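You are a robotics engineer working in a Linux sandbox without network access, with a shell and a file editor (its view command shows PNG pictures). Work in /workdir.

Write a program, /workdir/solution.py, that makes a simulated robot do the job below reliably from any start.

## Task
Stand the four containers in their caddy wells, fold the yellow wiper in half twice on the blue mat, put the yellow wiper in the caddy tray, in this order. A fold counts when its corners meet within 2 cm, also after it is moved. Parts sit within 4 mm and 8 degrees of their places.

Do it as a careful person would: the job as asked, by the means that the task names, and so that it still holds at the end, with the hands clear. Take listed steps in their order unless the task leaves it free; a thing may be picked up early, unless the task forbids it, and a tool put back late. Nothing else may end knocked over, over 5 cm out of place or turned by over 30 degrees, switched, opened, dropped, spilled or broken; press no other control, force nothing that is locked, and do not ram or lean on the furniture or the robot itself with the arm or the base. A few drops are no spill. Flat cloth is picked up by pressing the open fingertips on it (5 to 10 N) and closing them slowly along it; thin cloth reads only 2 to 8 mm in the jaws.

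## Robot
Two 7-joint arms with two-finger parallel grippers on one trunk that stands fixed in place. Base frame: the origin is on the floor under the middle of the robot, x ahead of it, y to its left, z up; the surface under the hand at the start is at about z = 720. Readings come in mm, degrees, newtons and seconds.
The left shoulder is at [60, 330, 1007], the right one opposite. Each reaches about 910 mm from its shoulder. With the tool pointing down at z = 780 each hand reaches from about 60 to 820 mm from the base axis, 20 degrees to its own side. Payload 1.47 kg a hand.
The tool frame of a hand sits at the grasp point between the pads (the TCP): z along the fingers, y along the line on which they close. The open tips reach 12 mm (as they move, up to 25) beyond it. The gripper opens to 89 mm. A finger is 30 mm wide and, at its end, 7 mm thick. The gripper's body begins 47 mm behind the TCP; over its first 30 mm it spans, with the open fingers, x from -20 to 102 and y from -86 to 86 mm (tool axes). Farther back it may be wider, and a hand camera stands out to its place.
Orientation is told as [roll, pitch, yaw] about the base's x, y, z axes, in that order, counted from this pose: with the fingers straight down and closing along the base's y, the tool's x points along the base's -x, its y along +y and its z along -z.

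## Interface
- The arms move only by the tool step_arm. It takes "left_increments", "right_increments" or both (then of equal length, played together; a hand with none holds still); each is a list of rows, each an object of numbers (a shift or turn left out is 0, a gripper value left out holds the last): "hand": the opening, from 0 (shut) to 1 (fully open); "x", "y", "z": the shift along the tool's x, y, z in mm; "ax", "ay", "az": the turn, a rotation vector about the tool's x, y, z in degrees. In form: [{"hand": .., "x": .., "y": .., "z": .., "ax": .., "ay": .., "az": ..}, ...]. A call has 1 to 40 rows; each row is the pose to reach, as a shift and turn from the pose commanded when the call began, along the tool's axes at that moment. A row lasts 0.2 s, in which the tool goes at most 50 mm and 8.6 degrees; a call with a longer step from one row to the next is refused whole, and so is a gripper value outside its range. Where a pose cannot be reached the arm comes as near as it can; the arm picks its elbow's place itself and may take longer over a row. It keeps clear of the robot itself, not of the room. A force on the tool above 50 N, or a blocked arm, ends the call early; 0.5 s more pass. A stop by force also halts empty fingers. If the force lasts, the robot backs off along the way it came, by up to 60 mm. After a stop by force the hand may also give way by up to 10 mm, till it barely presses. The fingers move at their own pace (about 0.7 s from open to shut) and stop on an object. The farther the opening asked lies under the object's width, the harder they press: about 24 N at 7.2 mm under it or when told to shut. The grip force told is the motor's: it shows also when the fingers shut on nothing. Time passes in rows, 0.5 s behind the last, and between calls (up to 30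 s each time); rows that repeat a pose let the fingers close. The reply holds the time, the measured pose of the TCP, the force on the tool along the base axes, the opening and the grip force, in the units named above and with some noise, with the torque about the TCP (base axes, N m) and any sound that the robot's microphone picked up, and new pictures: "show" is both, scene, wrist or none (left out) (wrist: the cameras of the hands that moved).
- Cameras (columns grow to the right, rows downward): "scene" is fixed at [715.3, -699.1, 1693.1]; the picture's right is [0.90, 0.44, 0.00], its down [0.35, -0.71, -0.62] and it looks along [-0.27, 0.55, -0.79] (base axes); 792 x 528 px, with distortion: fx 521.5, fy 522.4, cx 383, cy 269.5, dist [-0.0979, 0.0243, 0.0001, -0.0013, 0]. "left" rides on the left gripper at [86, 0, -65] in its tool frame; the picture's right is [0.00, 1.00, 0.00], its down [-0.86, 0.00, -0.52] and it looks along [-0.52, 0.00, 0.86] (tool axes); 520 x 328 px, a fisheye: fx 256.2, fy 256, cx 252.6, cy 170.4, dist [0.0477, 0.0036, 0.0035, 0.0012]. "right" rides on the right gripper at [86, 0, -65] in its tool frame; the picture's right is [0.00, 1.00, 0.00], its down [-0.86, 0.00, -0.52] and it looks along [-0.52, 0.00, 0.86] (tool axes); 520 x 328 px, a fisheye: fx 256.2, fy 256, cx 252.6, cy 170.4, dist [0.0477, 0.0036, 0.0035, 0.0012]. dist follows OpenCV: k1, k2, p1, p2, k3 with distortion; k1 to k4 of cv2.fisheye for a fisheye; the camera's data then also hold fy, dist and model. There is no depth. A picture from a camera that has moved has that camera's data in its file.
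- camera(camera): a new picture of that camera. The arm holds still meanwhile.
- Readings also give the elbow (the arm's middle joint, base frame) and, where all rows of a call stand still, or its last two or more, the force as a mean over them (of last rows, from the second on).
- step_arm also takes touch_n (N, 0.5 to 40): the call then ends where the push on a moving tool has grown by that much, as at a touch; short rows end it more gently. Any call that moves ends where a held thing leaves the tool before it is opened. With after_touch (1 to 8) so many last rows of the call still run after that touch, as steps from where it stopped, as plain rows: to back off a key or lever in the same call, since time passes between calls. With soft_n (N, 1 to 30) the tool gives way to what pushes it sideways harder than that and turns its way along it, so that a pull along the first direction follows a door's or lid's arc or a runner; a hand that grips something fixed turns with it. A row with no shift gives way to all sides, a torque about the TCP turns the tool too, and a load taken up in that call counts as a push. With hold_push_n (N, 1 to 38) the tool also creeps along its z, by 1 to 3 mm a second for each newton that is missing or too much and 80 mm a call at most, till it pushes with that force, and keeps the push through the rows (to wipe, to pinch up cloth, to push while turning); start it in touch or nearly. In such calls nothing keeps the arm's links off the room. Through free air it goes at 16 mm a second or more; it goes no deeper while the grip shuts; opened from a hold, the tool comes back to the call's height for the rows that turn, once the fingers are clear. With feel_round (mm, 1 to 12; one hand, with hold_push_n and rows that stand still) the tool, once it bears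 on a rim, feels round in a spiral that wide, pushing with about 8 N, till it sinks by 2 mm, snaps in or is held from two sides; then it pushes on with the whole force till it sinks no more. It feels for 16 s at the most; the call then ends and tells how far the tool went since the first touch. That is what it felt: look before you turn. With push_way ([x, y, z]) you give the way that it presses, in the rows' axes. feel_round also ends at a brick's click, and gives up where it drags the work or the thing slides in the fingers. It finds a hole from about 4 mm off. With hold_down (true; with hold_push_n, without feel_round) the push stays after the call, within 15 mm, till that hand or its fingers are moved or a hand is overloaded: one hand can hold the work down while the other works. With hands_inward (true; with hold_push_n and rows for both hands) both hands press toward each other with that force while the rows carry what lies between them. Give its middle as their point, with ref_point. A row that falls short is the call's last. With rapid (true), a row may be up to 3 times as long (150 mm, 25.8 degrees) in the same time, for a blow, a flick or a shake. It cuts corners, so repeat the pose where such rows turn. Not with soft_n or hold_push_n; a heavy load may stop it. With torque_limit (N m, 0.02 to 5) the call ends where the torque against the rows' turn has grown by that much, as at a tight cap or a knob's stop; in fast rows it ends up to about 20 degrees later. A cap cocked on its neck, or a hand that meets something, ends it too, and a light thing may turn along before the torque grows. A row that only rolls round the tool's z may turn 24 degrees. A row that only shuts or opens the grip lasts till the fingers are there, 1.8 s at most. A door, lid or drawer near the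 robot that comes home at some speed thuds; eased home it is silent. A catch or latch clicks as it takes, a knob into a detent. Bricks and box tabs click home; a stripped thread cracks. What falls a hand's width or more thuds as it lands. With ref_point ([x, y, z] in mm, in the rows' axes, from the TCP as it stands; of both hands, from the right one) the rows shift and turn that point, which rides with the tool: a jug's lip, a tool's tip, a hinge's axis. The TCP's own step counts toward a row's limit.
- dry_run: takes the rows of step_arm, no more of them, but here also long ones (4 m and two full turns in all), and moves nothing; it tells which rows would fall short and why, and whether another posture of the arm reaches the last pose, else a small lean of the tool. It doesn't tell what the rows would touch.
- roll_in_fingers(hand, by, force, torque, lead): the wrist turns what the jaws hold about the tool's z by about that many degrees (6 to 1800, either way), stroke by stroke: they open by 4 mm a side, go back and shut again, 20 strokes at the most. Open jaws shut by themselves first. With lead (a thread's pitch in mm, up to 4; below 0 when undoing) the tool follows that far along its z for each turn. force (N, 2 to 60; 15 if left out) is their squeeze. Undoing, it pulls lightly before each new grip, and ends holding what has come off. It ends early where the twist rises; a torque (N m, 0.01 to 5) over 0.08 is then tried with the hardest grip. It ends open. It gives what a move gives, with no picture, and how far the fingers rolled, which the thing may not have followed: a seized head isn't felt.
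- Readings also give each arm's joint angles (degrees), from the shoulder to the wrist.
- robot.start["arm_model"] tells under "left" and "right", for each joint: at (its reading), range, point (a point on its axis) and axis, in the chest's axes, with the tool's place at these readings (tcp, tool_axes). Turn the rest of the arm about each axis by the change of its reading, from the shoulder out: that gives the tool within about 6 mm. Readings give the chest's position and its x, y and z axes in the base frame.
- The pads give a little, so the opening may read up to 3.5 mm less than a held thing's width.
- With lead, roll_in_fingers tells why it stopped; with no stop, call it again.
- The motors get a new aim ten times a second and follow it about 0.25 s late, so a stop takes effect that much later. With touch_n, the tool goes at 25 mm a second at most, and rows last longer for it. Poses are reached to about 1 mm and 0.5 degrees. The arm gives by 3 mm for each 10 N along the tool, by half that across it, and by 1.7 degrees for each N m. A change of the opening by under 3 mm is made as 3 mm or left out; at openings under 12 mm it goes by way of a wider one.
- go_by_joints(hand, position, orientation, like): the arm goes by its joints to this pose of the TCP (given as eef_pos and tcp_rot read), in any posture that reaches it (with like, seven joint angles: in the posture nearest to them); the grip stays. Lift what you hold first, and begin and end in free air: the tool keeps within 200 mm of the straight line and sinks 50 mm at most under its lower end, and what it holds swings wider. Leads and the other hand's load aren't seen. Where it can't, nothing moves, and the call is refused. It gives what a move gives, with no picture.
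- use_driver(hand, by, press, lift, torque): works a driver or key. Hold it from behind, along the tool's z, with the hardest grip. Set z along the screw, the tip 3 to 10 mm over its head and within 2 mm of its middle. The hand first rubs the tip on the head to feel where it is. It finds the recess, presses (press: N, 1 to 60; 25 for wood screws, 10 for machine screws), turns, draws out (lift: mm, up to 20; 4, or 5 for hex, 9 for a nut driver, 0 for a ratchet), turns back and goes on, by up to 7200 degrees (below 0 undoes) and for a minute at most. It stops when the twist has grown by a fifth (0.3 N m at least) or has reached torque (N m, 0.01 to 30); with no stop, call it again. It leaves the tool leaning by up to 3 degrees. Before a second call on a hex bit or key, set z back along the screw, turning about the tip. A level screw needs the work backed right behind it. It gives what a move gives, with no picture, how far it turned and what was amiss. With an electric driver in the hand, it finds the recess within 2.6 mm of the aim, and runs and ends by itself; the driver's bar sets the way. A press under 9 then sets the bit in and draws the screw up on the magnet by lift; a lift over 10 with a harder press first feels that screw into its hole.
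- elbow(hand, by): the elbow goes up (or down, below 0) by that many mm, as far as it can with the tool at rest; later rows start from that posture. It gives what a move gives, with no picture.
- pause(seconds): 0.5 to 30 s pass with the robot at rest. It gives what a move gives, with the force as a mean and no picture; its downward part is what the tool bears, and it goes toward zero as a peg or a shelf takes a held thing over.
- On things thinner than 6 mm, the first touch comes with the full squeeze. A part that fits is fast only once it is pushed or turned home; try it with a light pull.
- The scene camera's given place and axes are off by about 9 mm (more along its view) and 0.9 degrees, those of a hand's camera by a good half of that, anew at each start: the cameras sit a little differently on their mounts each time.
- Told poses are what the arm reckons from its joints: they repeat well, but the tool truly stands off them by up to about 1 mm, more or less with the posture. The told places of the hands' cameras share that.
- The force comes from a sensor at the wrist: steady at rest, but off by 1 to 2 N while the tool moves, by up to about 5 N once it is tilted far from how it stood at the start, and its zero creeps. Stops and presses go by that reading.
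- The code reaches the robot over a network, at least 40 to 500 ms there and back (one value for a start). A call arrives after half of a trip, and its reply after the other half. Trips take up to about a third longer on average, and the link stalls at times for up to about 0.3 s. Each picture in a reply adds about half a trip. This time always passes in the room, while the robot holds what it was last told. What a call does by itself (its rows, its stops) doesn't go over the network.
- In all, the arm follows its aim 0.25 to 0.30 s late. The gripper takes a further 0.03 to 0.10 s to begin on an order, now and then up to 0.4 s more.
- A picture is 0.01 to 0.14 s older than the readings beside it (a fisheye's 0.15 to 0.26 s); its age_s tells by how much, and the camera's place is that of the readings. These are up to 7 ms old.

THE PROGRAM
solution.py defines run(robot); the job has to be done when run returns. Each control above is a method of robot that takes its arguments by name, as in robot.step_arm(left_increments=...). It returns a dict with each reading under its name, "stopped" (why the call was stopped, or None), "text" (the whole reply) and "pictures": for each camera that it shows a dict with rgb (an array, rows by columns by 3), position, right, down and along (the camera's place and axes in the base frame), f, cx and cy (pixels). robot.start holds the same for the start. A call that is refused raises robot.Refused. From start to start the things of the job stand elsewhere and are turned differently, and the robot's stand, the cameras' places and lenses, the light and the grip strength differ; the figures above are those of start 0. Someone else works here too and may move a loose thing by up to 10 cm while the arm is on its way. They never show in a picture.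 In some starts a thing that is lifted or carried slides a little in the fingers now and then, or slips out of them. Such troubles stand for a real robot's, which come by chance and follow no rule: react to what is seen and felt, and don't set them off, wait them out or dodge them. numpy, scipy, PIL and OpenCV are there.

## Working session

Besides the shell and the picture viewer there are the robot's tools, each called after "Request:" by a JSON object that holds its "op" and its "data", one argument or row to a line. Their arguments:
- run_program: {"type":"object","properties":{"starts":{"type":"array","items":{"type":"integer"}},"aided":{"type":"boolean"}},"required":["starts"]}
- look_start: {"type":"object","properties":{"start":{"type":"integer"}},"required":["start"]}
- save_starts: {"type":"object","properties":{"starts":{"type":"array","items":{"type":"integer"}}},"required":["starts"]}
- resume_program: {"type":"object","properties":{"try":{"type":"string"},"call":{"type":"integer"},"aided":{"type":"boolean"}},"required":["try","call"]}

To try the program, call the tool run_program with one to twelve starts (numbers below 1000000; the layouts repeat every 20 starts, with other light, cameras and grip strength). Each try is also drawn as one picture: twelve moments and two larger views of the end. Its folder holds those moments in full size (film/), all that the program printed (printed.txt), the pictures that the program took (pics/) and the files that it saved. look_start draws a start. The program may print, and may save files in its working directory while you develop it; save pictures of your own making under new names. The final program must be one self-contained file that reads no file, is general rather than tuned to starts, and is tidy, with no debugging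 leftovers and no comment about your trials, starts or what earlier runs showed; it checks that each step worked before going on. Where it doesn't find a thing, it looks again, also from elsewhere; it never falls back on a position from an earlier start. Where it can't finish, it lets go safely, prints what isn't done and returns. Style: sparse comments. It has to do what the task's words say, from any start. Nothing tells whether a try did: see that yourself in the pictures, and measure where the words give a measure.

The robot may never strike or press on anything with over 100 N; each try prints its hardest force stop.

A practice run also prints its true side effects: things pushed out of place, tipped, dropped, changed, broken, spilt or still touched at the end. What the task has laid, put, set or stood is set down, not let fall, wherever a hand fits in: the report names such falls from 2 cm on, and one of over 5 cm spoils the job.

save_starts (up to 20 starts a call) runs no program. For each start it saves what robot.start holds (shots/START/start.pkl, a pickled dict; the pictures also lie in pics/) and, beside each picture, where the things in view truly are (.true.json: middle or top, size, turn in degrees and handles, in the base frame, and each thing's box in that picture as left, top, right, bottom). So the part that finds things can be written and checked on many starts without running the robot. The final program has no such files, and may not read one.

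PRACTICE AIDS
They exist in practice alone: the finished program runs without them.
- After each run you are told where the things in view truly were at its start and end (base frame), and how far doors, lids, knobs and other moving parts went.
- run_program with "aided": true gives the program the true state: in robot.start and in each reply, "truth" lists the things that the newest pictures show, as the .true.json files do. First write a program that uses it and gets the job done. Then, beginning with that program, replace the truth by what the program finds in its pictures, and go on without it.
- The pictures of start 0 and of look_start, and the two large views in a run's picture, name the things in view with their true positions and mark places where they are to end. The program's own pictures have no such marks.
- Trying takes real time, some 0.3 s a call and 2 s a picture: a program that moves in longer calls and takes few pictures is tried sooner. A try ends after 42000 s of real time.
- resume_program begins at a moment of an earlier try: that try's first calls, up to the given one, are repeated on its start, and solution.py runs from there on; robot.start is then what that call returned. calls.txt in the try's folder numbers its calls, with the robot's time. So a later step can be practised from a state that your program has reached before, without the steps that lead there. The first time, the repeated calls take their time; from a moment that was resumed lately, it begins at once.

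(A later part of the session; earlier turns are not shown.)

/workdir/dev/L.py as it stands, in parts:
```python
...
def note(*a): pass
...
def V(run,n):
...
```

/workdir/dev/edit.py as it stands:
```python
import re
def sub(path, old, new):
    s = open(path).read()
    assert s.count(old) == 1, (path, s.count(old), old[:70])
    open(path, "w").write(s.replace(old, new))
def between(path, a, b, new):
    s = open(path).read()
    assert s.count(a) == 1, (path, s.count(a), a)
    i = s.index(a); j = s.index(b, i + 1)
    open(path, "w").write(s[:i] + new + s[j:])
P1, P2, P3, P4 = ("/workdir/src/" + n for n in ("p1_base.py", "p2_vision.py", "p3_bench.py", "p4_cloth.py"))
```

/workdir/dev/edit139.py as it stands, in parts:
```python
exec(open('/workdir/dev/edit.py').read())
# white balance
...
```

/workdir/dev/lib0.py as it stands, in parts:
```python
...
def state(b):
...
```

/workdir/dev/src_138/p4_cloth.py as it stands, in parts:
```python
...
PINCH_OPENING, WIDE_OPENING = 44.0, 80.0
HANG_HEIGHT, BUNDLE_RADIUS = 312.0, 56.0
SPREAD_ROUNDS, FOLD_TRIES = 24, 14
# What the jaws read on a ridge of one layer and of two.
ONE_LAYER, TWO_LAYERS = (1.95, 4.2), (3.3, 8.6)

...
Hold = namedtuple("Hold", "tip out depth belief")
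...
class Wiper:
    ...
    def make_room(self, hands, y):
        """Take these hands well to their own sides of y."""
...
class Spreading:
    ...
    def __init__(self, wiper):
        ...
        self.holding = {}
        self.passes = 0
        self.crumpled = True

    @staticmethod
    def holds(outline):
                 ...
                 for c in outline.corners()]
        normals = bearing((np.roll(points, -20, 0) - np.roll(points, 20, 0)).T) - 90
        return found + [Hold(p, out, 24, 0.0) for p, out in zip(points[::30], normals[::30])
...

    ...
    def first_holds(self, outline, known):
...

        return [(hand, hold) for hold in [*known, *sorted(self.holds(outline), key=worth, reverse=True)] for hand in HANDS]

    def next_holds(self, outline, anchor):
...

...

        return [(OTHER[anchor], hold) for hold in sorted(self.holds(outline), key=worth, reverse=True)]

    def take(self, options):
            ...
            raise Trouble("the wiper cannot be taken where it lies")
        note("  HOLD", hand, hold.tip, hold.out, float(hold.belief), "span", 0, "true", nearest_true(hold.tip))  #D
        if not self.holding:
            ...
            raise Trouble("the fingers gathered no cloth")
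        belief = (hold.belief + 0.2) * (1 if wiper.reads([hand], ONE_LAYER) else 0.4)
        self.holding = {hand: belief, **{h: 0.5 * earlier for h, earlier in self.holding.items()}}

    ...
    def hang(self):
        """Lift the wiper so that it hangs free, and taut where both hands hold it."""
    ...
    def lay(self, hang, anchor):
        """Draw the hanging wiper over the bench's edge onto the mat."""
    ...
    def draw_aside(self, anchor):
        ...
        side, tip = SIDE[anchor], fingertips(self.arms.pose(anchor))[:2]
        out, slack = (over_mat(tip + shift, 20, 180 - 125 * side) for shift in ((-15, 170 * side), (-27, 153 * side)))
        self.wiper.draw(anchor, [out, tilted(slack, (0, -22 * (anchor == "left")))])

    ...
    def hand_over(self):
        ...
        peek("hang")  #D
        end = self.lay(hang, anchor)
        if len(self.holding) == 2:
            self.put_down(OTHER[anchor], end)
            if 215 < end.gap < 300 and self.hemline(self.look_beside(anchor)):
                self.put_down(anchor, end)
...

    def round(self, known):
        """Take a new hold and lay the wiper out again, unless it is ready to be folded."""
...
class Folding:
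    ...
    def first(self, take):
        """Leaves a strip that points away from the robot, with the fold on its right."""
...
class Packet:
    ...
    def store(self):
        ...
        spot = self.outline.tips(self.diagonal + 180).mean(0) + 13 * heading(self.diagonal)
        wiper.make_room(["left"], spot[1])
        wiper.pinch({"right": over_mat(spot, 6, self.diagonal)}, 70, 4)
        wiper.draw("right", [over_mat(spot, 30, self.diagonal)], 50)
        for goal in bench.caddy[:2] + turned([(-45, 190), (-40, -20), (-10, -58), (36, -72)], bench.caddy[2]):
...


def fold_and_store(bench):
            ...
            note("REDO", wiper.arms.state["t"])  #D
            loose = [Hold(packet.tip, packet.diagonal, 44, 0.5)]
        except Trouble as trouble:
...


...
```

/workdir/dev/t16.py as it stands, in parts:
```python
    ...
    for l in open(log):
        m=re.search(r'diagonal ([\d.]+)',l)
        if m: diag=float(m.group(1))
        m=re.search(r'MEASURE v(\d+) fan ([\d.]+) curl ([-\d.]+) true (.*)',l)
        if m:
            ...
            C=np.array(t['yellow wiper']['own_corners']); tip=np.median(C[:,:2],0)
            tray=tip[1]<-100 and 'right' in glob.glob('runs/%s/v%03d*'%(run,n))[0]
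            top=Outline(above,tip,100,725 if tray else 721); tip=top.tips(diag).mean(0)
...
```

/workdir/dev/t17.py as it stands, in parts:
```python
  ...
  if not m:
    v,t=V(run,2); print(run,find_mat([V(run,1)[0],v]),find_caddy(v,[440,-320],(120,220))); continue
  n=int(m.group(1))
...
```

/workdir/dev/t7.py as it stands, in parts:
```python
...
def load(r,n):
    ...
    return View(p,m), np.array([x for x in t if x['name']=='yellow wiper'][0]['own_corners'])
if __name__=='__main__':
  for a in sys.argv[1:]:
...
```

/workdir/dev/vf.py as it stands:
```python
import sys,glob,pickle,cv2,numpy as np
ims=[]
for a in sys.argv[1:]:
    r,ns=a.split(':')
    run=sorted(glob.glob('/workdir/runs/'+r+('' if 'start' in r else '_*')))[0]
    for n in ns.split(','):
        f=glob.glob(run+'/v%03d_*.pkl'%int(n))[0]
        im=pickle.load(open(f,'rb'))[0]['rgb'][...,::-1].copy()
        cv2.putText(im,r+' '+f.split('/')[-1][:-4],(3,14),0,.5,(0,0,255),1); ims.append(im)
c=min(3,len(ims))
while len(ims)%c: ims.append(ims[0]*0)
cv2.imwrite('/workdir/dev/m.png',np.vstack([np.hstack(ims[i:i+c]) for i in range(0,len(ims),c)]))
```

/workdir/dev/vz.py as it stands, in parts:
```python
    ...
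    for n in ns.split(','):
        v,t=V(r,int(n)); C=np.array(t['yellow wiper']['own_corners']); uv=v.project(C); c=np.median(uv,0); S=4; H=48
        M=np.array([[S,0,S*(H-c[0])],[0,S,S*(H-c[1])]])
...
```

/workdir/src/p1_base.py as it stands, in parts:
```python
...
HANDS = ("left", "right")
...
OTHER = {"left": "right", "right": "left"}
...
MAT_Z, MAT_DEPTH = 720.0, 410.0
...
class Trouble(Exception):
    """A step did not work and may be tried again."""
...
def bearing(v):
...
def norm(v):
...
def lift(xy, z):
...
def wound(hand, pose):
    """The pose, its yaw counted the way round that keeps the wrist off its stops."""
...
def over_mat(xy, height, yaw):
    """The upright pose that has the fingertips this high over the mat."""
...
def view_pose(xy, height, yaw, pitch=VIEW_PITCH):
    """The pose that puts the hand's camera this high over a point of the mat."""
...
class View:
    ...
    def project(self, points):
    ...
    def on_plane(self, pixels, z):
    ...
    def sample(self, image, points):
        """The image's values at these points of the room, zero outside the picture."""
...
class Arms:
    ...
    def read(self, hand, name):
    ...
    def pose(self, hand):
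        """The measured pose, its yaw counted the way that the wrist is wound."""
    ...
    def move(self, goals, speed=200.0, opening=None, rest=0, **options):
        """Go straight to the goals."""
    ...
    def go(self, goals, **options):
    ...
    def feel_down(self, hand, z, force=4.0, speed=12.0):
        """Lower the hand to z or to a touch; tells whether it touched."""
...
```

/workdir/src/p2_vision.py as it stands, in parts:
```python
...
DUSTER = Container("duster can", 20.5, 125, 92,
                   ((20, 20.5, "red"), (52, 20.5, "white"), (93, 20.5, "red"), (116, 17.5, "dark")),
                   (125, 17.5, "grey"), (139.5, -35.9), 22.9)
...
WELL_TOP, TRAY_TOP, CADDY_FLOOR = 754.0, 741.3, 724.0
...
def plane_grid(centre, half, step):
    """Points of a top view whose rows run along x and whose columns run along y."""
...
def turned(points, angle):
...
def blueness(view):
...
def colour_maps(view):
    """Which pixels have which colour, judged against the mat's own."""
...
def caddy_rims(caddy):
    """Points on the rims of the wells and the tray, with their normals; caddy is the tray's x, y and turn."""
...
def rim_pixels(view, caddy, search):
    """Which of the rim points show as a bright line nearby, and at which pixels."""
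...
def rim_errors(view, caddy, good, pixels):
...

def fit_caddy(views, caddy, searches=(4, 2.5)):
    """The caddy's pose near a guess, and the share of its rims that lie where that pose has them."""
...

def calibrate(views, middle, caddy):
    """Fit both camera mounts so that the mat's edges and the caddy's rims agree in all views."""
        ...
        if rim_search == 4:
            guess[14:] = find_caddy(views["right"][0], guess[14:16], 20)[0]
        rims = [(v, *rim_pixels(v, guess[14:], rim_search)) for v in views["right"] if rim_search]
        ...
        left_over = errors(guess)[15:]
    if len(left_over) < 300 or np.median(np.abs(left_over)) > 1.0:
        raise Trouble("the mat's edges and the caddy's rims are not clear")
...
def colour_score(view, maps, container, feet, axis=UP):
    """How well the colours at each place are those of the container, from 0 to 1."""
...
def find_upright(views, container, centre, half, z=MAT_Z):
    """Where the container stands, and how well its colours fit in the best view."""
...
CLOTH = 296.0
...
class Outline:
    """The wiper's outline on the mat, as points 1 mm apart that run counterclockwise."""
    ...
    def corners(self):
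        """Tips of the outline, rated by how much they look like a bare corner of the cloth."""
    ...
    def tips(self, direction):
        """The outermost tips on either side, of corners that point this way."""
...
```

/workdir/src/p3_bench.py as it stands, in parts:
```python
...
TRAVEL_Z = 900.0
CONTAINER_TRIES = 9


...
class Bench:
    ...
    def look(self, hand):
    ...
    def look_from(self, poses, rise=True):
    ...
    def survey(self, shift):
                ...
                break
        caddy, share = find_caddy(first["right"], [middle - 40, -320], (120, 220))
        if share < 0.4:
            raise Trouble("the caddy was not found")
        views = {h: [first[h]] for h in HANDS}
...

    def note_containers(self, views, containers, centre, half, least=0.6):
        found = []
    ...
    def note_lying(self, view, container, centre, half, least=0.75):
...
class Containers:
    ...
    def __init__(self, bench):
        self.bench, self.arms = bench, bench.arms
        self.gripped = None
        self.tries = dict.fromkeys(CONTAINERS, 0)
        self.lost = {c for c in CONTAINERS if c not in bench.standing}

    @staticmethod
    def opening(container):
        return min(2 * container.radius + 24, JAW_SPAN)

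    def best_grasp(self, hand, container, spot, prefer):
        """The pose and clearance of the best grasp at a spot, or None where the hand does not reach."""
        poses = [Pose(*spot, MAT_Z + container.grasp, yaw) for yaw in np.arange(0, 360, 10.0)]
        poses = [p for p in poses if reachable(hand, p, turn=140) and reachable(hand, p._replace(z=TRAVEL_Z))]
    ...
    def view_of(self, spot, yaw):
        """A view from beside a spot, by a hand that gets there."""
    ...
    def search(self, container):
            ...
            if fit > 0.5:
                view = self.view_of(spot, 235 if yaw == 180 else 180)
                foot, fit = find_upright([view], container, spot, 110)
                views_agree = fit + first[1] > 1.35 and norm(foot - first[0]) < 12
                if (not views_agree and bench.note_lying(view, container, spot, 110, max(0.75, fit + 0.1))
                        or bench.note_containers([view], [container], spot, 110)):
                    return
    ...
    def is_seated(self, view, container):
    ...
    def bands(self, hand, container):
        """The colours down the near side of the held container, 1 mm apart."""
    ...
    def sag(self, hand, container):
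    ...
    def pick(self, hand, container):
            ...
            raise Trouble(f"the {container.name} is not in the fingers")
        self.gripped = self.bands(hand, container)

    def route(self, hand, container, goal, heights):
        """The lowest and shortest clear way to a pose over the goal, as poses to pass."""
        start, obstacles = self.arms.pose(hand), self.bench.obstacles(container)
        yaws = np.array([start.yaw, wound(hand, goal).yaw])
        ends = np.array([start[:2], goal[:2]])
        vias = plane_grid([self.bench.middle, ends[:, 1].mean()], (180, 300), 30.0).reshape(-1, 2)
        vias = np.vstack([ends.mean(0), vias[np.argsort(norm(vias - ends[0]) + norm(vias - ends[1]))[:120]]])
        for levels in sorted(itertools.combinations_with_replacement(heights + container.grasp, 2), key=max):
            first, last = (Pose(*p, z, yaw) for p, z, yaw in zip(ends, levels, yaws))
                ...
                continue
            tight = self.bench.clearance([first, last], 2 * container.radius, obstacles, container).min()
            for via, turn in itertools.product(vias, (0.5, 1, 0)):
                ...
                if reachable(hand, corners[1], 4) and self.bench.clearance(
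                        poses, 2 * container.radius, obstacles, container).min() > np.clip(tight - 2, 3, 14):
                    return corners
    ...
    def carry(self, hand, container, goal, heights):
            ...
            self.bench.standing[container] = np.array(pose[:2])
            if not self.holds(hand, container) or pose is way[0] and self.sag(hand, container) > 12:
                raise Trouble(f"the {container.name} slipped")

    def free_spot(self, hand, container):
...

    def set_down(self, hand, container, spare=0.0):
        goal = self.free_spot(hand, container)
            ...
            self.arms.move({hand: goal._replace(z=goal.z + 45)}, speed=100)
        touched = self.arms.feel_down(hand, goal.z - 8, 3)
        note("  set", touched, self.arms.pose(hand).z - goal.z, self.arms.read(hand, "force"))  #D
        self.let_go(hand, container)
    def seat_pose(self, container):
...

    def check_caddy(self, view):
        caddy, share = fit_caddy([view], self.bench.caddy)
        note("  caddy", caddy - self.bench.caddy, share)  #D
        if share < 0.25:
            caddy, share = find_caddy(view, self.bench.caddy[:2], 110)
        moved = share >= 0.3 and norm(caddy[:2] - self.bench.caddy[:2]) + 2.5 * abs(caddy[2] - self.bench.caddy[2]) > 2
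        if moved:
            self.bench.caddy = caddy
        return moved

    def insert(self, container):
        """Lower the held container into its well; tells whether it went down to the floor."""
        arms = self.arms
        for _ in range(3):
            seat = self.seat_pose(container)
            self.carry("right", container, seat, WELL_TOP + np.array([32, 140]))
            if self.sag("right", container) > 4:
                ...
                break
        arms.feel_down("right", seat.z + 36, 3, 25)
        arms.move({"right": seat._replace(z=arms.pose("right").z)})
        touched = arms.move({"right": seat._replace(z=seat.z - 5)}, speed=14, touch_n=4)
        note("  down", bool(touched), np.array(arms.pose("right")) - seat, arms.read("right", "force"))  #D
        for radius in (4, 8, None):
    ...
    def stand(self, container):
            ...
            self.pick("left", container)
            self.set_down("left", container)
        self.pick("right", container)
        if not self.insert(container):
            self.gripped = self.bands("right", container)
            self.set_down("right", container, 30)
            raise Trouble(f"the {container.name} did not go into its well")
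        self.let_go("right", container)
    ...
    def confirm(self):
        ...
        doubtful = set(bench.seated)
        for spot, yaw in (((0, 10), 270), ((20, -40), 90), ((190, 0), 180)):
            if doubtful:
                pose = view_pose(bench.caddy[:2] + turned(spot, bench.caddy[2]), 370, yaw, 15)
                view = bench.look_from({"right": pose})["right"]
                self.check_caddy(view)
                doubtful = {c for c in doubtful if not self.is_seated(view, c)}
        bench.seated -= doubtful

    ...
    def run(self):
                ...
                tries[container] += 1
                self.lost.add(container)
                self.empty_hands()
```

View /workdir/dev/m.png

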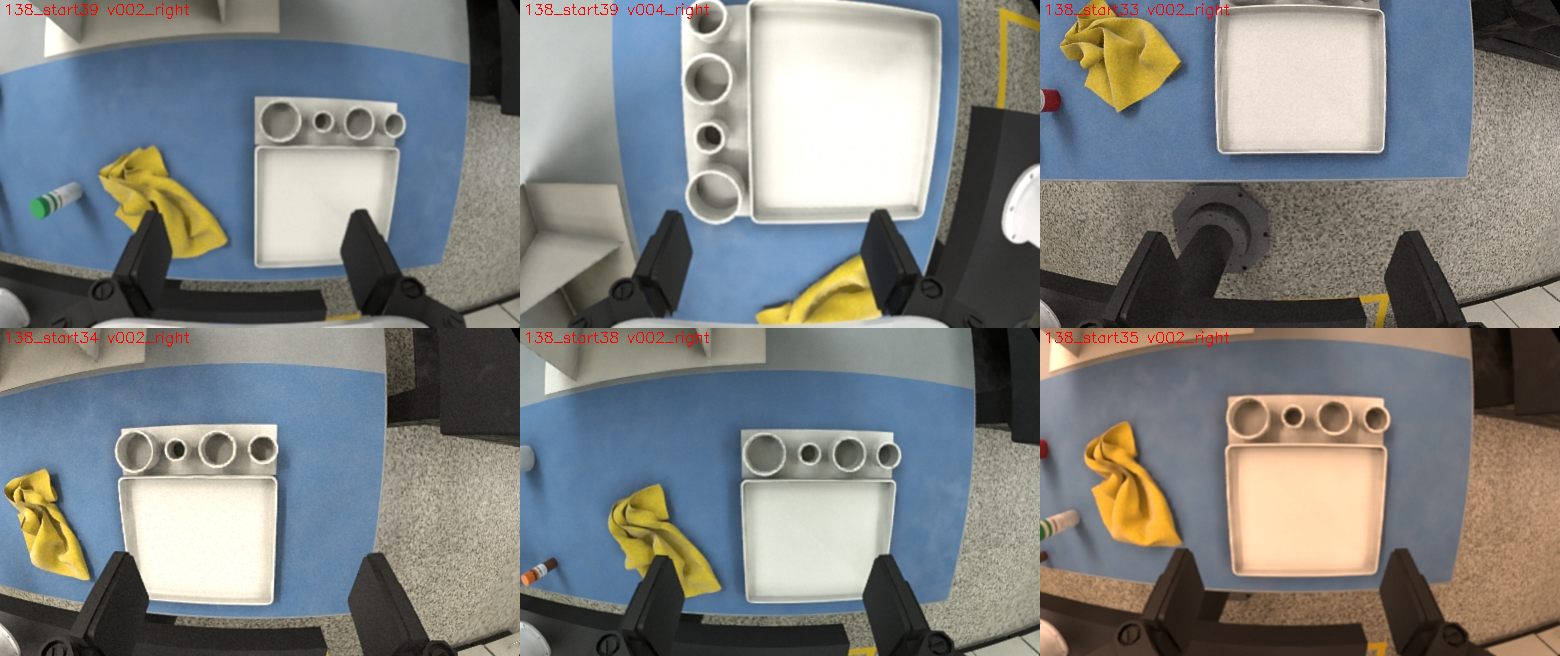

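```bash
cd /workdir; cat > dev/edit139b.py <<'E'
exec(open('/workdir/dev/edit.py').read())
between(P2,'def fit_caddy(','def calibrate(','''def fit_caddy(view, caddy, slack=1.2):
    """The caddy's pose near a guess, and the share of its rims that lie within the slack of where that pose has them."""
    for search in (slack + 2.8, slack + 1.3):
        good, pixels = rim_pixels(view, caddy, search)
        start = np.array(caddy, float)
        caddy = least_squares(lambda p: np.r_[(p - start) / 10, rim_errors(view, p, good, pixels)], start,
                              loss="soft_l1", f_scale=0.5).x
    return caddy, np.sum(np.abs(rim_errors(view, caddy, good, pixels)) < slack) / len(good)


def find_caddy(view, centre, half, slack=1.2):
    """Search for the rims around a plain tray; gives the best pose and its share of rims."""
    grid, size = plane_grid(centre, np.add(half, 190), 2.0), 95
    grey = np.log(view.rgb[..., 1] + 5)
    ridges = []
    for z in (WELL_TOP, TRAY_TOP):
        top = view.sample(grey, lift(grid, z))
        ridge = np.clip(top - cv2.medianBlur(top, 5), 0, 0.1)
        ridges.append(cv2.GaussianBlur(ridge * (view.sample(blueness(view), lift(grid, z)) < 0.16), (0, 0), 1.0))
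    speckle = ndimage.uniform_filter(ridges[1], 70)[size:-size, size:-size]
    guesses = []
    for turn in np.arange(-30, 31, 2.5):
        points, _ = caddy_rims(np.array([0, 0, turn]))
        score = -len(points) * speckle
        for ridge, z in zip(ridges, (WELL_TOP, TRAY_TOP)):
            pattern = np.zeros((2 * size + 1,) * 2, np.float32)
            cells = np.clip(np.round(points[points[:, 2] == z, :2] / 2).astype(int) + size, 0, 2 * size)
            pattern[cells[:, 0], cells[:, 1]] = 1
            score = score + cv2.matchTemplate(ridge, pattern, cv2.TM_CCORR)
        i, j = np.unravel_index(score.argmax(), score.shape)
        guesses.append((score.max(), *grid[i + size, j + size], turn))
    return max((fit_caddy(view, np.array(g[1:]), slack) for g in sorted(guesses)[-3:]), key=lambda fit: fit[1])


''')
sub(P2,'guess[14:16], 20)[0]','guess[14:16], 20, 2.0)[0]')
sub(P3,'[middle - 40, -320], (120, 220))','[middle - 40, -320], (120, 220), 2.8)')
sub(P3,'fit_caddy([view], self.bench.caddy)','fit_caddy(view, self.bench.caddy)')
E
python3 dev/edit139b.py; sed -i 's/(120,220))/(120,220),2.8)/; s/out)$/out,"false %.2f"%find_caddy(views["left"][0],[middle-40,400],(120,220),2.8)[1],np.array([fit_caddy(v,caddy)[1] for v in views["right"]]))/' dev/t17.py;  python3 dev/t17.py "[((1.25,1,.78),1.1,0,0),((1,1,1),1.35,0,1),((1,1,1),1,1.0,2)]" "138_start*" | cut -c1-40,78-
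```

```text
138_start20 ((1.25, 1, 0.78), 1.1, 0, 0) 0.82 [ 0.01 -0.16  0.01] ['0/0.93', '0/0.96', '0/0.76', '1/0.98'] false 0.14 [0.98 0.88 0.93]
138_start20 ((1, 1, 1), 1.35, 0, 1) [1.0.83 [ 0.03 -0.16  0.01] ['0/0.93', '0/0.96', '0/0.76', '0/0.86'] false 0.14 [0.98 0.88 0.94]
138_start20 ((1, 1, 1), 1, 1.0, 2) [1.0789 [ 0.2  -0.17  0.  ] ['1/0.92', '0/0.95', '0/0.73', '0/0.95'] false 0.10 [1.   0.88 0.94]
138_start26 ((1.25, 1, 0.78), 1.1, 0, 0)are 0.94 [-0.47  0.63 -0.13] ['2/0.96', '0/0.91', '2/0.89', '1/0.94'] false 0.26 [0.86 0.87 0.91]
138_start26 ((1, 1, 1), 1.35, 0, 1) [1. .95 [-0.46  0.62 -0.13] ['2/0.96', '0/0.92', '2/0.89', '1/0.91'] false 0.24 [0.89 0.89 0.92]
138_start26 ((1, 1, 1), 1, 1.0, 2) [1.  96 [-0.29  0.62 -0.1 ] ['2/0.96', '1/0.91', '2/0.89', '1/0.90'] false 0.12 [0.96 0.9  0.94]
138_start27 ((1.25, 1, 0.78), 1.1, 0, 0)are 1.00 [-0.06  1.05 -0.09] ['1/0.91', '1/0.94', '2/0.97', '1/0.97'] false 0.28 [0.94 0.77 0.73]
138_start27 ((1, 1, 1), 1.35, 0, 1) [1.0.00 [-0.06  1.07 -0.09] ['1/0.92', '1/0.94', '2/0.97', '1/0.96'] false 0.28 [0.95 0.81 0.76]
138_start27 ((1, 1, 1), 1, 1.0, 2) [1.0500 [ 0.04  1.03 -0.07] ['1/0.92', '1/0.93', '2/0.97', '1/0.97'] false 0.10 [1.   0.88 0.88]
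138_start29 ((1.25, 1, 0.78), 1.1, 0, 0)are 0.89 [-0.4   0.19 -0.05] ['1/0.92', '1/0.95', '1/0.92', '2/0.99'] false 0.28 [0.95 0.82 0.89]
138_start29 ((1, 1, 1), 1.35, 0, 1) [1.0.89 [-0.38  0.2  -0.05] ['1/0.91', '1/0.95', '1/0.91', '2/0.99'] false 0.24 [0.95 0.83 0.89]
138_start29 ((1, 1, 1), 1, 1.0, 2) [1.0394 [-0.12  0.23 -0.03] ['2/0.91', '1/0.93', '1/0.88', '2/0.98'] false 0.10 [1.   0.91 0.9 ]
138_start30 ((1.25, 1, 0.78), 1.1, 0, 0)are 0.86 [ 0.16  0.23 -0.  ] ['0/0.91', '1/0.94', '1/0.95', '1/0.91'] false 0.30 [0.55 0.63 0.85]
138_start30 ((1, 1, 1), 1.35, 0, 1) [0.9.89 [ 0.16  0.23 -0.  ] ['0/0.92', '1/0.96', '1/0.95', '1/0.85'] false 0.32 [0.58 0.66 0.88]
138_start30 ((1, 1, 1), 1, 1.0, 2) [0.9399 [0.51 0.29 0.08] ['1/0.94', '1/0.97', '1/0.93', '1/0.90'] false 0.15 [0.99 0.88 0.98]
138_start32 ((1.25, 1, 0.78), 1.1, 0, 0)are 0.89 [ 0.05  0.28 -0.04] ['1/0.78', '1/0.90', '0/0.92', '1/0.94'] false 0.30 [0.9  0.79 0.9 ]
138_start32 ((1, 1, 1), 1.35, 0, 1) [1.0.89 [ 0.07  0.3  -0.05] ['1/0.80', '1/0.92', '1/0.93', '1/0.92'] false 0.31 [0.92 0.8  0.9 ]
138_start32 ((1, 1, 1), 1, 1.0, 2) [1.0388 [0.35 0.31 0.01] ['1/0.79', '1/0.93', '1/0.90', '1/0.93'] false 0.17 [0.95 0.86 0.94]
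138_start33 ((1.25, 1, 0.78), 1.1, 0, 0)are 0.71 [-0.29  0.73 -0.08] ['2/0.94', '1/0.92', '5/0.95', '2/0.92'] false 0.29 [0.93 0.81 0.82]
138_start33 ((1, 1, 1), 1.35, 0, 1) [1.0.71 [-0.28  0.74 -0.08] ['2/0.92', '1/0.93', '5/0.95', '2/0.94'] false 0.30 [0.93 0.81 0.83]
138_start33 ((1, 1, 1), 1, 1.0, 2) [1.0871 [-0.03  0.72 -0.03] ['2/0.94', '1/0.92', '5/0.93', '2/0.97'] false 0.14 [0.99 0.8  0.88]
138_start34 ((1.25, 1, 0.78), 1.1, 0, 0)are 0.69 [0.92 0.55 0.06] ['1/0.93', '1/0.96', '2/0.86', '2/0.95'] false 0.36 [0.72 0.81 0.86]
138_start34 ((1, 1, 1), 1.35, 0, 1) [1.0.69 [0.94 0.58 0.06] ['1/0.93', '1/0.97', '2/0.85', '1/0.95'] false 0.38 [0.78 0.82 0.86]
138_start34 ((1, 1, 1), 1, 1.0, 2) [1.0869 [1.22 0.64 0.1 ] ['1/0.91', '1/0.96', '1/0.81', '1/0.93'] false 0.16 [0.94 0.8  0.88]
138_start35 476.0 (array([ 419.16, -338.
138_start36 ((1.25, 1, 0.78), 1.1, 0, 0)are 0.89 [-0.1  -0.3   0.04] ['1/0.87', '2/0.84', '1/0.74', '0/0.96'] false 0.21 [0.94 0.84 0.83]
138_start36 ((1, 1, 1), 1.35, 0, 1) [1.0.90 [-0.08 -0.27  0.04] ['1/0.86', '2/0.86', '1/0.75', '0/0.96'] false 0.19 [0.95 0.84 0.84]
138_start36 ((1, 1, 1), 1, 1.0, 2) [1.0497 [ 0.19 -0.17  0.07] ['1/0.85', '2/0.85', '0/0.72', '1/0.98'] false 0.11 [0.99 0.87 0.88]
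138_start38 ((1.25, 1, 0.78), 1.1, 0, 0)are 0.95 [0.41 0.66 0.02] ['1/0.89', '0/0.88', '1/0.96', '1/0.93'] false 0.19 [0.89 0.79 0.88]
138_start38 ((1, 1, 1), 1.35, 0, 1) [1.0.95 [0.41 0.7  0.  ] ['1/0.89', '0/0.87', '1/0.97', '1/0.91'] false 0.20 [0.91 0.82 0.9 ]
138_start38 ((1, 1, 1), 1, 1.0, 2) [1.0996 [0.53 0.68 0.05] ['1/0.90', '0/0.88', '1/0.96', '1/0.96'] false 0.12 [0.95 0.94 0.94]
138_start39 ((1.25, 1, 0.78), 1.1, 0, 0)are 0.66 [ 0.58  1.52 -0.15] ['1/0.95', '1/0.97', '1/0.77', '0/0.97'] false 0.27 [0.91 0.57 0.94]
138_start39 ((1, 1, 1), 1.35, 0, 1) [1.0.66 [ 0.58  1.56 -0.16] ['1/0.95', '1/0.97', '1/0.78', '0/0.91'] false 0.28 [0.92 0.62 0.94]
138_start39 ((1, 1, 1), 1, 1.0, 2) [1.0567 [ 0.83  1.42 -0.09] ['1/0.95', '2/0.96', '1/0.76', '0/0.96'] false 0.15 [0.92 0.85 0.97]
```

```bash
cd /workdir; python3 - <<'E'
import glob,re,collections,numpy as np
S=collections.defaultdict(list); sags=collections.Counter()
for f in sorted(glob.glob('runs/1[123]*/log.txt')):
    cur=None; prev=''
    for l in open(f):
        if l.startswith('STAND'): cur=l.split()[1]
        if l.startswith('  caddy'):
            S[cur if prev.startswith('  sag') else 'confirm'].append(float(l.split()[-1]))
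        if l.startswith('  sag'): sags[int(l.split()[-1])]+=1
        prev=l
for k,v in S.items(): print(k,len(v),sorted(v)[:8],np.median(v))
print(sorted(sags.items()))
E
cat > dev/t18.py <<'E'
exec(open('dev/L.py').read())
for run,a,b in (('138_start38',32,33),('138_start29',14,15)):
    (v,_),(w,t)=V(run,a),V(run,b); c=np.array(t['duster can']['centre'][:2])
    for vs in ([v],[w],[v,w]):
        s,f=find_upright(vs,DUSTER,c,110); print(run,len(vs),s-c,f,[colour_score(x,colour_maps(x),DUSTER,lift([c],720))[0].round(2) for x in vs])
E
python3 dev/t18.py; python3 dev/vf.py 138_start38:32,33,44 138_start29:14,15 138_start27:20
```

```text
lens 85 [0.23, 0.28, 0.29, 0.29, 0.29, 0.29, 0.3, 0.3] 0.59
swab 79 [0.01, 0.01, 0.03, 0.2, 0.21, 0.21, 0.21, 0.22] 0.41
duster 88 [0.06, 0.07, 0.09, 0.33, 0.34, 0.35, 0.36, 0.36] 0.46499999999999997
rinse 90 [0.23, 0.23, 0.24, 0.24, 0.24, 0.24, 0.26, 0.26] 0.32
confirm 90 [0.51, 0.52, 0.53, 0.53, 0.54, 0.54, 0.54, 0.55] 0.59
[(0, 769), (1, 96), (2, 3), (3, 9), (4, 4), (5, 1), (6, 4), (7, 1), (10, 2), (13, 2), (15, 2), (16, 2), (17, 2), (19, 1), (24, 3), (26, 2), (30, 1), (31, 1), (34, 1), (35, 1), (41, 1), (43, 1), (44, 1), (45, 2)]
138_start38 1 [-1.64 -1.34] 0.979005923637977 [np.float64(0.99)]
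138_start38 1 [ 78.73 -14.88] 0.6858009972493164 [np.float64(0.72)]
138_start38 2 [0.6  0.88] 0.9921859411092905 [np.float64(0.99), np.float64(0.72)]
138_start29 1 [-107.57  -16.12] 0.6826049423541755 [np.float64(0.63)]
138_start29 1 [-73.49  52.63] 0.6813706494867802 [np.float64(0.73)]
138_start29 2 [-1.26 -0.12] 0.6881253482715418 [np.float64(0.63), np.float64(0.73)]
```

View /workdir/dev/m.png

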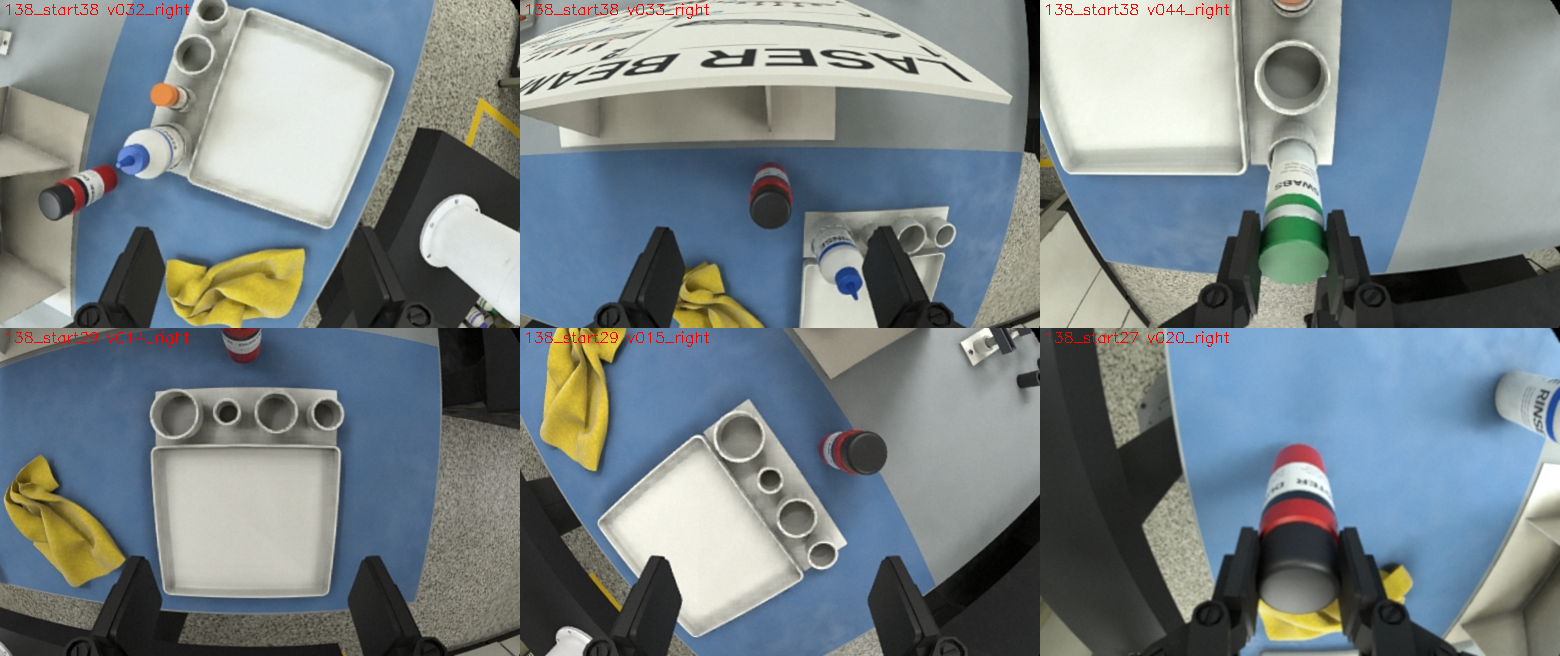

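```bash
cd /workdir; grep -l "^  caddy .* 0.0[0-9]$" runs/1[123]*/log.txt; cat > dev/edit139c.py <<'E'
exec(open('/workdir/dev/edit.py').read())
sub(P3,'if share < 0.4:\n            raise Trouble("the caddy was not found")','if share < 0.45:\n            raise Trouble("the caddy was not found")')
sub(P2,'''    if len(left_over) < 300 or np.median(np.abs(left_over)) > 1.0:''','''    if len(left_over) < 300 or np.median(np.abs(left_over)) > 1.0 or fit_caddy(views["right"][0], guess[14:])[1] < 0.35:''')
between(P3,'    def check_caddy(self, view):','    def insert(','')
sub(P3,'''    def note_containers(self''','''    def check_caddy(self, view):
        """Follow the caddy if it has been moved; tells whether it shows."""
        caddy, share = near = fit_caddy(view, self.caddy)
        note("  caddy", caddy - self.caddy, share)  #D
        if share < 0.25:
            caddy, share = find_caddy(view, self.caddy[:2], 130)
        if share >= 0.3 and norm(caddy[:2] - self.caddy[:2]) + 2.5 * abs(caddy[2] - self.caddy[2]) > 2:
            self.caddy = caddy
        return share >= 0.3 or near[1] > 0.11

    def look_at_caddy(self, spot=(0, 10), yaw=270):
        view = self.look_from({"right": view_pose(self.caddy[:2] + turned(spot, self.caddy[2]), 370, yaw, 15)})["right"]
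        self.check_caddy(view)
        return view

    def note_containers(self''')
between(P3,'''        for spot, yaw in (((0, 10), 270)''','''        bench.seated -= doubtful''','''        for spot, yaw in (((0, 10), 270), ((20, -40), 90), ((190, 0), 180)):
            view = bench.look_at_caddy(spot, yaw)
            doubtful = {c for c in doubtful if not self.is_seated(view, c)}
            if not doubtful:
                break
''')
sub(P3,'''        self.gripped = None
''','''        self.gripped, self.slid = None, 0
''')
sub(P3,'''                view = self.view_of(spot, 235 if yaw == 180 else 180)
                foot, fit = find_upright([view], container, spot, 110)
                views_agree = fit + first[1] > 1.35 and norm(foot - first[0]) < 12
                if (not views_agree and bench.note_lying(view, container, spot, 110, max(0.75, fit + 0.1))
                        or bench.note_containers([view], [container], spot, 110)):''','''                nearer = self.view_of(spot, 235 if yaw == 180 else 180)
                foot, fit = find_upright([nearer], container, spot, 110)
                views_agree = fit + first[1] > 1.35 and norm(foot - first[0]) < 12
                if (not views_agree and bench.note_lying(nearer, container, spot, 110, max(0.75, fit + 0.1))
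                        or bench.note_containers([view, nearer], [container], spot, 130)):''')
sub(P3,'''        self.gripped = self.bands(hand, container)

    def route(''','''        self.gripped, self.slid = self.bands(hand, container), 0

    def route(''')
sub(P3,'''        yaws = np.array([start.yaw, wound(hand, goal).yaw])
''','''        load = container._replace(grasp=container.grasp + self.slid)
        yaws = np.array([start.yaw, wound(hand, goal).yaw])
''')
sub(P3,'heights + container.grasp, 2)','heights + load.grasp, 2)')
sub(P3,'[first, last], 2 * container.radius, obstacles, container)','[first, last], 2 * container.radius, obstacles, load)')
sub(P3,'poses, 2 * container.radius, obstacles, container)','poses, 2 * container.radius, obstacles, load)')
sub(P3,'''self.sag(hand, container) > 12:
                raise Trouble(f"the {container.name} slipped")
''','''self.sag(hand, container) > self.slid + 12:
                raise Trouble(f"the {container.name} slipped")
        self.slid = self.sag(hand, container)
''')
between(P3,'    def set_down(self','        touched = self.arms.feel_down','''    def set_down(self, hand, container, heights):
        goal = self.free_spot(hand, container)
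        self.carry(hand, container, goal, heights)
        if self.arms.pose(hand).z > goal.z + self.slid + 50:
            self.arms.move({hand: goal._replace(z=goal.z + self.slid + 45)}, speed=100)
''')
sub(P3,'''        touched = self.arms.feel_down(hand, goal.z - 8, 3)
        note("  set", touched,''','''        self.arms.feel_down(hand, goal.z - 8, 3)
        note("  set", bool(self.arms.state["stopped"]),''')
between(P3,'''            seat = self.seat_pose(container)
''','''        arms.feel_down("right", seat.z + 36''','''            caddy, seat = self.bench.caddy, self.seat_pose(container)
            self.carry("right", container, seat, OVER_WELLS)
            if self.slid > 4:
                return False
            arms.go({"right": seat._replace(z=seat.z + 55)}, speed=100, rest=2)
            if not self.bench.check_caddy(self.bench.look("right")):
                return False
            if self.bench.caddy is caddy:
                break
''')
sub(P3,'''        touched = arms.move({"right": seat._replace(z=seat.z - 5)}, speed=14, touch_n=4)
        note("  down", bool(touched),''','''        arms.move({"right": seat._replace(z=seat.z - 5)}, speed=14, touch_n=4)
        note("  down", bool(arms.state["stopped"]),''')
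sub(P3,'self.set_down("left", container)','self.set_down("left", container, OVER_MAT)')
sub(P3,'''            self.gripped = self.bands("right", container)
            self.set_down("right", container, 30)
''','''            self.set_down("right", container, OVER_WELLS)
            bench.look_at_caddy()
''')
sub(P3,'''CONTAINER_TRIES = 9
''','''CONTAINER_TRIES = 12
# The levels at which a container's foot may be carried.
OVER_MAT, OVER_WELLS = MAT_Z + np.array([18, 62, 160]), WELL_TOP + np.array([34, 142])
''')
sub(P3,'''                self.lost.add(container)
''','''                self.lost.update(left if tries[container] % 3 == 0 else [container])
''')
# spreading
sub(P4,'(1.95, 4.2)','(1.7, 4.2)')
sub(P4,'''HANG_HEIGHT, BUNDLE_RADIUS = 312.0, 56.0
''','''HANG_HEIGHT, BUNDLE_RADIUS, DIAGONAL = 312.0, 56.0, 335.0
# Near a corner's tip the fingers gather all the layers that lie there, farther in only the top one.
TIP_DEPTH, TOP_LAYER_DEPTH = 18.0, 44.0
''')
sub(P4,'''        self.passes = 0
        self.crumpled = True
''','''        self.passes = self.span = 0
        self.crumpled = True
''')
between(P4,'''    @staticmethod
    def holds(outline):''','''        normals = bearing((np.roll(points, -20''','''    @staticmethod
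    def holds(outline, depth):
        """The tips of the outline, and places along it that are no corner."""
        points = outline.points
        found = [Hold(c.tip, bearing(-c.legs.sum(0)), depth if c.quality > 0.5 else TIP_DEPTH,
                      c.quality + 0.4 * (c.tip[0] < points[:, 0].min() + 25)) for c in outline.corners()]
''')
sub(P4,'''        return [(hand, hold) for hold in [*known, *sorted(self.holds(outline), key=worth, reverse=True)] for hand in HANDS]
''','''        holds = sorted(self.holds(outline, TOP_LAYER_DEPTH), key=worth, reverse=True)
        return [(hand, hold) for hold in known + holds for hand in HANDS]
''')
sub(P4,'''        return [(OTHER[anchor], hold) for hold in sorted(self.holds(outline), key=worth, reverse=True)]
''','''        holds = sorted(self.holds(outline, TOP_LAYER_DEPTH if self.span > DIAGONAL else TIP_DEPTH), key=worth, reverse=True)
        tip = holds[0].tip
        if self.holding[anchor] > 0.1 and norm(tip - held) > DIAGONAL:
            # Hung by two opposite corners, the wiper would bring the other two onto each other.
            around = np.roll(outline.points, -norm(outline.points - tip).argmin(), 0)
            holds[:0] = [Hold(around[k], bearing(around[k + 15] - around[k - 15]) - 90, 22, 0.0) for k in (80, -80)]
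        note("  far", norm(tip - held), self.holding, self.span)  #D
        return [(OTHER[anchor], hold) for hold in holds]
''')
sub(P4,'belief = (hold.belief + 0.2) *','belief = (hold.belief + 0.1) *')
sub(P4,'{h: 0.5 * earlier for','{h: 0.3 * earlier for')
sub(P4,'''        out, slack = (over_mat(tip + shift, 20, 180 - 125 * side) for shift in ((-15, 170 * side), (-27, 153 * side)))
''','''        way = np.clip(self.wiper.lane + 350 - tip[1], 40, 170)
        out, slack = (over_mat(tip + [x, side * y], 20, 180 - 125 * side) for x, y in ((-15, way), (-27, way - 17)))
''')
sub(P4,'''        end = self.lay(hang, anchor)
        if len(self.holding) == 2:
''','''        end, self.span = self.lay(hang, anchor), hang.gap
        if len(self.holding) == 2:
''')
sub(P4,'if 215 < end.gap < 300','if 195 < end.gap < 300')
sub(P4,'Hold(packet.tip, packet.diagonal, 44, 0.5)','Hold(packet.tip, packet.diagonal, TOP_LAYER_DEPTH, 1.0)')
sub(P4,'''        wiper.make_room(["left"], spot[1])
''','''        wiper.make_room(["left"], spot[1])
        bench.look_at_caddy()
''')
sub(P4,'"span", 0,','"depth", hold.depth,')
E
python3 dev/edit139c.py; grep -n "HOLD" -A4 dev/sum.py; grep -B3 -A3 "HOLD" runs/138_start3[24]/log.txt | grep -A4 "T v.* round" | cut -c18-170 | head -60
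```

```text
runs/115_start0/log.txt
runs/138_start20/log.txt
runs/138_start38/log.txt
15:        elif w[0]=='HOLD': m=re.search(r'(\S+) span .* true (.*)',l); t=re.findall(r'\d+',m[2]); out+=' %s q%s c%s'%(w[1][0],m[1][:3],'%s:%s'%tuple(t[:2]) if t else '')
16-        elif w[0]=='press': out+=' w'+','.join(re.findall(r'\(([\d.-]+),',l))
17-        elif w[0]=='BULK': out+=' b'+w[1][:-3]
18-        elif w[0]=='stretch': out+=' g'+w[1][:-3]
19-        elif w[0]=='midline?': out+=' m'+'/'.join('%d'%float(x) for x in re.findall(r'[\d.]+',l)[:3])
log.txt-  T v50 round [[545,47,721],[588,-50,729],[402,-99,722],[487,52,722]] d [106,192,173,58,204,144] 0.29
log.txt:  HOLD left [475.4  42. ] -252.77 0.00 span 0 true (3, [15.0, 70.0])
log.txt-  press {'left': (3.5, 747.3)}
log.txt-  T hang [[477,210,903],[482,147,725],[482,161,757],[478,239,1025]] d [189,35,279,125,154,314] 0.13
log.txt-ROUND 1 t 370.70 {'left': 0.2}

log.txt-  T v51 round [[614,259,721],[553,20,721],[482,113,721],[676,317,727]] d [247,117,282,85,197,322] 0.38
log.txt-  BULK 65.19
log.txt:  HOLD right [484.3 112.7] -168.34 1.36 span 0 true (2, [2.0, 115.0])
log.txt-  elbow left 67 67 [ 0.1 -0.1  0.   0.   0.   0.   1.9]
log.txt-  elbow left 67 67 [ 0.  -0.1  0.   0.   0.   0.   1.2]

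log.txt-  T v64 round [[459,-316,727],[453,-311,727],[466,-313,736],[458,-315,725]] d [8,16,14,2,12,7] 0.25
log.txt:  HOLD right [ 454.3 -312.7] 123.34 0.50 span 0 true (1, [2.0, 4.0])
log.txt-  press {'right': (2.5, 753.1)}
log.txt-  T hang [[549,-89,721],[434,11,804],[466,-86,1046],[438,-55,789]] d [174,263,260,135,335,68] 0.14
log.txt-ROUND 1 t 668.50 {'right': 0.7}

log.txt-  T v65 round [[413,122,721],[539,83,724],[692,-129,754],[476,19,733]] d [132,263,263,121,377,90] 0.39
log.txt-  BULK 72.56
log.txt:  HOLD left [415.  121.6] 143.62 1.33 span 0 true (0, [2.0, 119.0])
log.txt-  press {'left': (2.5, 746.0)}
log.txt-  stretch 383.93 1.45 0.45

log.txt-  T v67 round [[639,488,733],[489,240,721],[715,76,726],[504,276,722]] d [290,279,291,252,419,39] 0.47
log.txt-  T v68 round [[639,488,733],[489,240,721],[715,76,726],[504,276,722]] d [290,279,291,252,419,39] 0.47
log.txt:  HOLD left [490.7 241. ] -165.66 1.32 span 0 true (1, [2.0, 37.0])
log.txt-  press {'left': (3.5, 746.9)}
log.txt-  T hang [[527,227,783],[469,221,1052],[495,273,799],[476,204,1021]] d [275,260,233,244,58,36] 0.13
log.txt-ROUND 4 t 786.50 {'left': np.float64(1.5152738976337032)}

log.txt-  T v69 round [[539,89,721],[678,304,755],[502,128,727],[678,278,737]] d [258,250,231,235,54,32] 0.29
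log.txt-  BULK 65.73
log.txt:  HOLD right [506.5 124.3] -147.77 0.52 span 0 true (2, [6.0, 48.0])
log.txt-  elbow left 64 64 [ 0.  -0.5  0.  -0.   0.   0.   1.8]
log.txt-  elbow left 64 64 [0.  0.  0.  0.  0.  0.  1.3]

log.txt-  T v72 round [[442,296,723],[683,315,767],[818,134,738],[680,304,737]] d [246,228,219,239,410,32] 0.42
log.txt-  T v73 round [[442,296,723],[683,315,767],[818,134,738],[680,304,737]] d [246,228,219,239,410,32] 0.42
log.txt:  HOLD left [444.  294.2] 168.65 0.48 span 0 true (0, [3.0, 236.0])
log.txt-  press {'left': (4.5, 744.8)}
log.txt-  press {'left': (4.5, 744.9)}
log.txt-  press {'left': (5.2, 745.6)}

log.txt-  T v74 round [[708,327,735],[561,135,721],[516,-7,738],[576,132,722]] d [242,150,152,236,385,15] 0.32
log.txt-  BULK 58.59
log.txt:  HOLD right [514.6  -8.6] -108.48 0.69 span 0 true (2, [2.0, 151.0])
log.txt-  elbow left 76 39 [0.  0.  0.1 0.  0.  0.  2.3]
log.txt-  elbow right -87 -41 [-0.1 -0.2 -0.2 -0.1  0.   0.   1.5]

log.txt-  T v75 round [[710,271,723],[509,116,721],[640,-115,755],[517,112,727]] d [254,268,260,250,394,11] 0.40
log.txt-  BULK 75.66
log.txt:  HOLD left [511.1 115.8] 163.33 1.34 span 0 true (1, [2.0, 7.0])
log.txt-  press {'left': (2.5, 746.3)}
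log.txt-  stretch 254.09 2.90 0.30

log.txt-  T v77 round [[504,415,728],[682,333,741],[616,68,721],[679,331,744]] d [196,274,271,195,365,5] 0.34
log.txt-  BULK 58.86
log.txt:  HOLD right [619.3  73.8] -115.87 0.18 span 0 true (2, [7.0, 264.0])
log.txt-  press {'right': (2.8, 744.8)}
```

```bash
cd /workdir; python3 - <<'E'
exec(open('/workdir/dev/edit.py').read())
sub(P4,'if self.holding[anchor] > 0.1 and norm(tip - held) > DIAGONAL:','if self.holding[anchor] > 0.1 and holds[0].belief > 0.85 and norm(tip - held) > CLOTH + 10:')
sub('dev/sum.py',"m=re.search(r'(\\S+) span .* true (.*)',l); t=re.findall(r'\\d+',m[2]); out+=' %s q%s c%s'%(w[1][0],m[1][:3],","m=re.search(r'(\\S+) (?:span|depth) .* true (.*)',l); t=re.findall(r'\\d+',m[2]); out+=' %s q%s c%s'%(w[1][0]+'D'*('depth 44' in l),m[1][:3],")
E
cat > dev/t19.py <<'E'
exec(open('dev/L.py').read())
import re,os
def samples(lo=127):
  for log in sorted(glob.glob('runs/1[2-9]*/log.txt')):
    run=log.split('/')[1]
    if int(run[:3])<lo: continue
    for l in open(log):
        m=re.search(r'diagonal ([\d.]+)',l)
        if m: diag=float(m.group(1))
        m=re.search(r'MEASURE v(\d+) fan ([\d.]+) curl ([-\d.]+) ',l)
        if m:
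            n=int(m.group(1)); above,t=V(run,n-1)
            if 'yellow wiper' not in t: continue
            C=np.array(t['yellow wiper']['own_corners']); tip=np.median(C[:,:2],0)
            tray=tip[1]<-100 and 'right' in glob.glob('runs/%s/v%03d*'%(run,n))[0]
            if tray and run<'130': continue
            yield run,n,above,V(run,n)[0],C,tip,diag,725 if tray else 721,float(m.group(2)),float(m.group(3))
if __name__=='__main__':
  ims=[]
  for run,n,above,low,C,tip,diag,g,fan,curl in samples():
    top=Outline(above,tip,100,g); tip=top.tips(diag).mean(0)
    grid=tip+turned(plane_grid([25,25],35,0.5),diag+135)
    s=above.sample(np.log(above.rgb[...,:2].mean(-1)+10),lift(grid,g+2))
    d=s-np.median(s[40:90,40:90])
    im=cv2.cvtColor(np.clip(128+d*500,0,255).astype(np.uint8),cv2.COLOR_GRAY2BGR)
    for c in C:
        p=(turned(above.on_plane(above.project(c),g+2)-tip,-diag-135)+10)*2; cv2.circle(im,(int(p[1]),int(p[0])),2,(0,0,255),-1)
    cv2.putText(im,'%d f%d c%d'%(norm(C[:,None]-C).max(),fan,curl),(30,135),0,.45,(0,255,0),1)
    ims.append(im)
  while len(ims)%11: ims.append(ims[0]*0)
  cv2.imwrite('dev/m.png',np.vstack([np.hstack(ims[i:i+11]) for i in range(0,len(ims),11)]))
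E
python3 dev/t19.py
```

```text
(no output)
```

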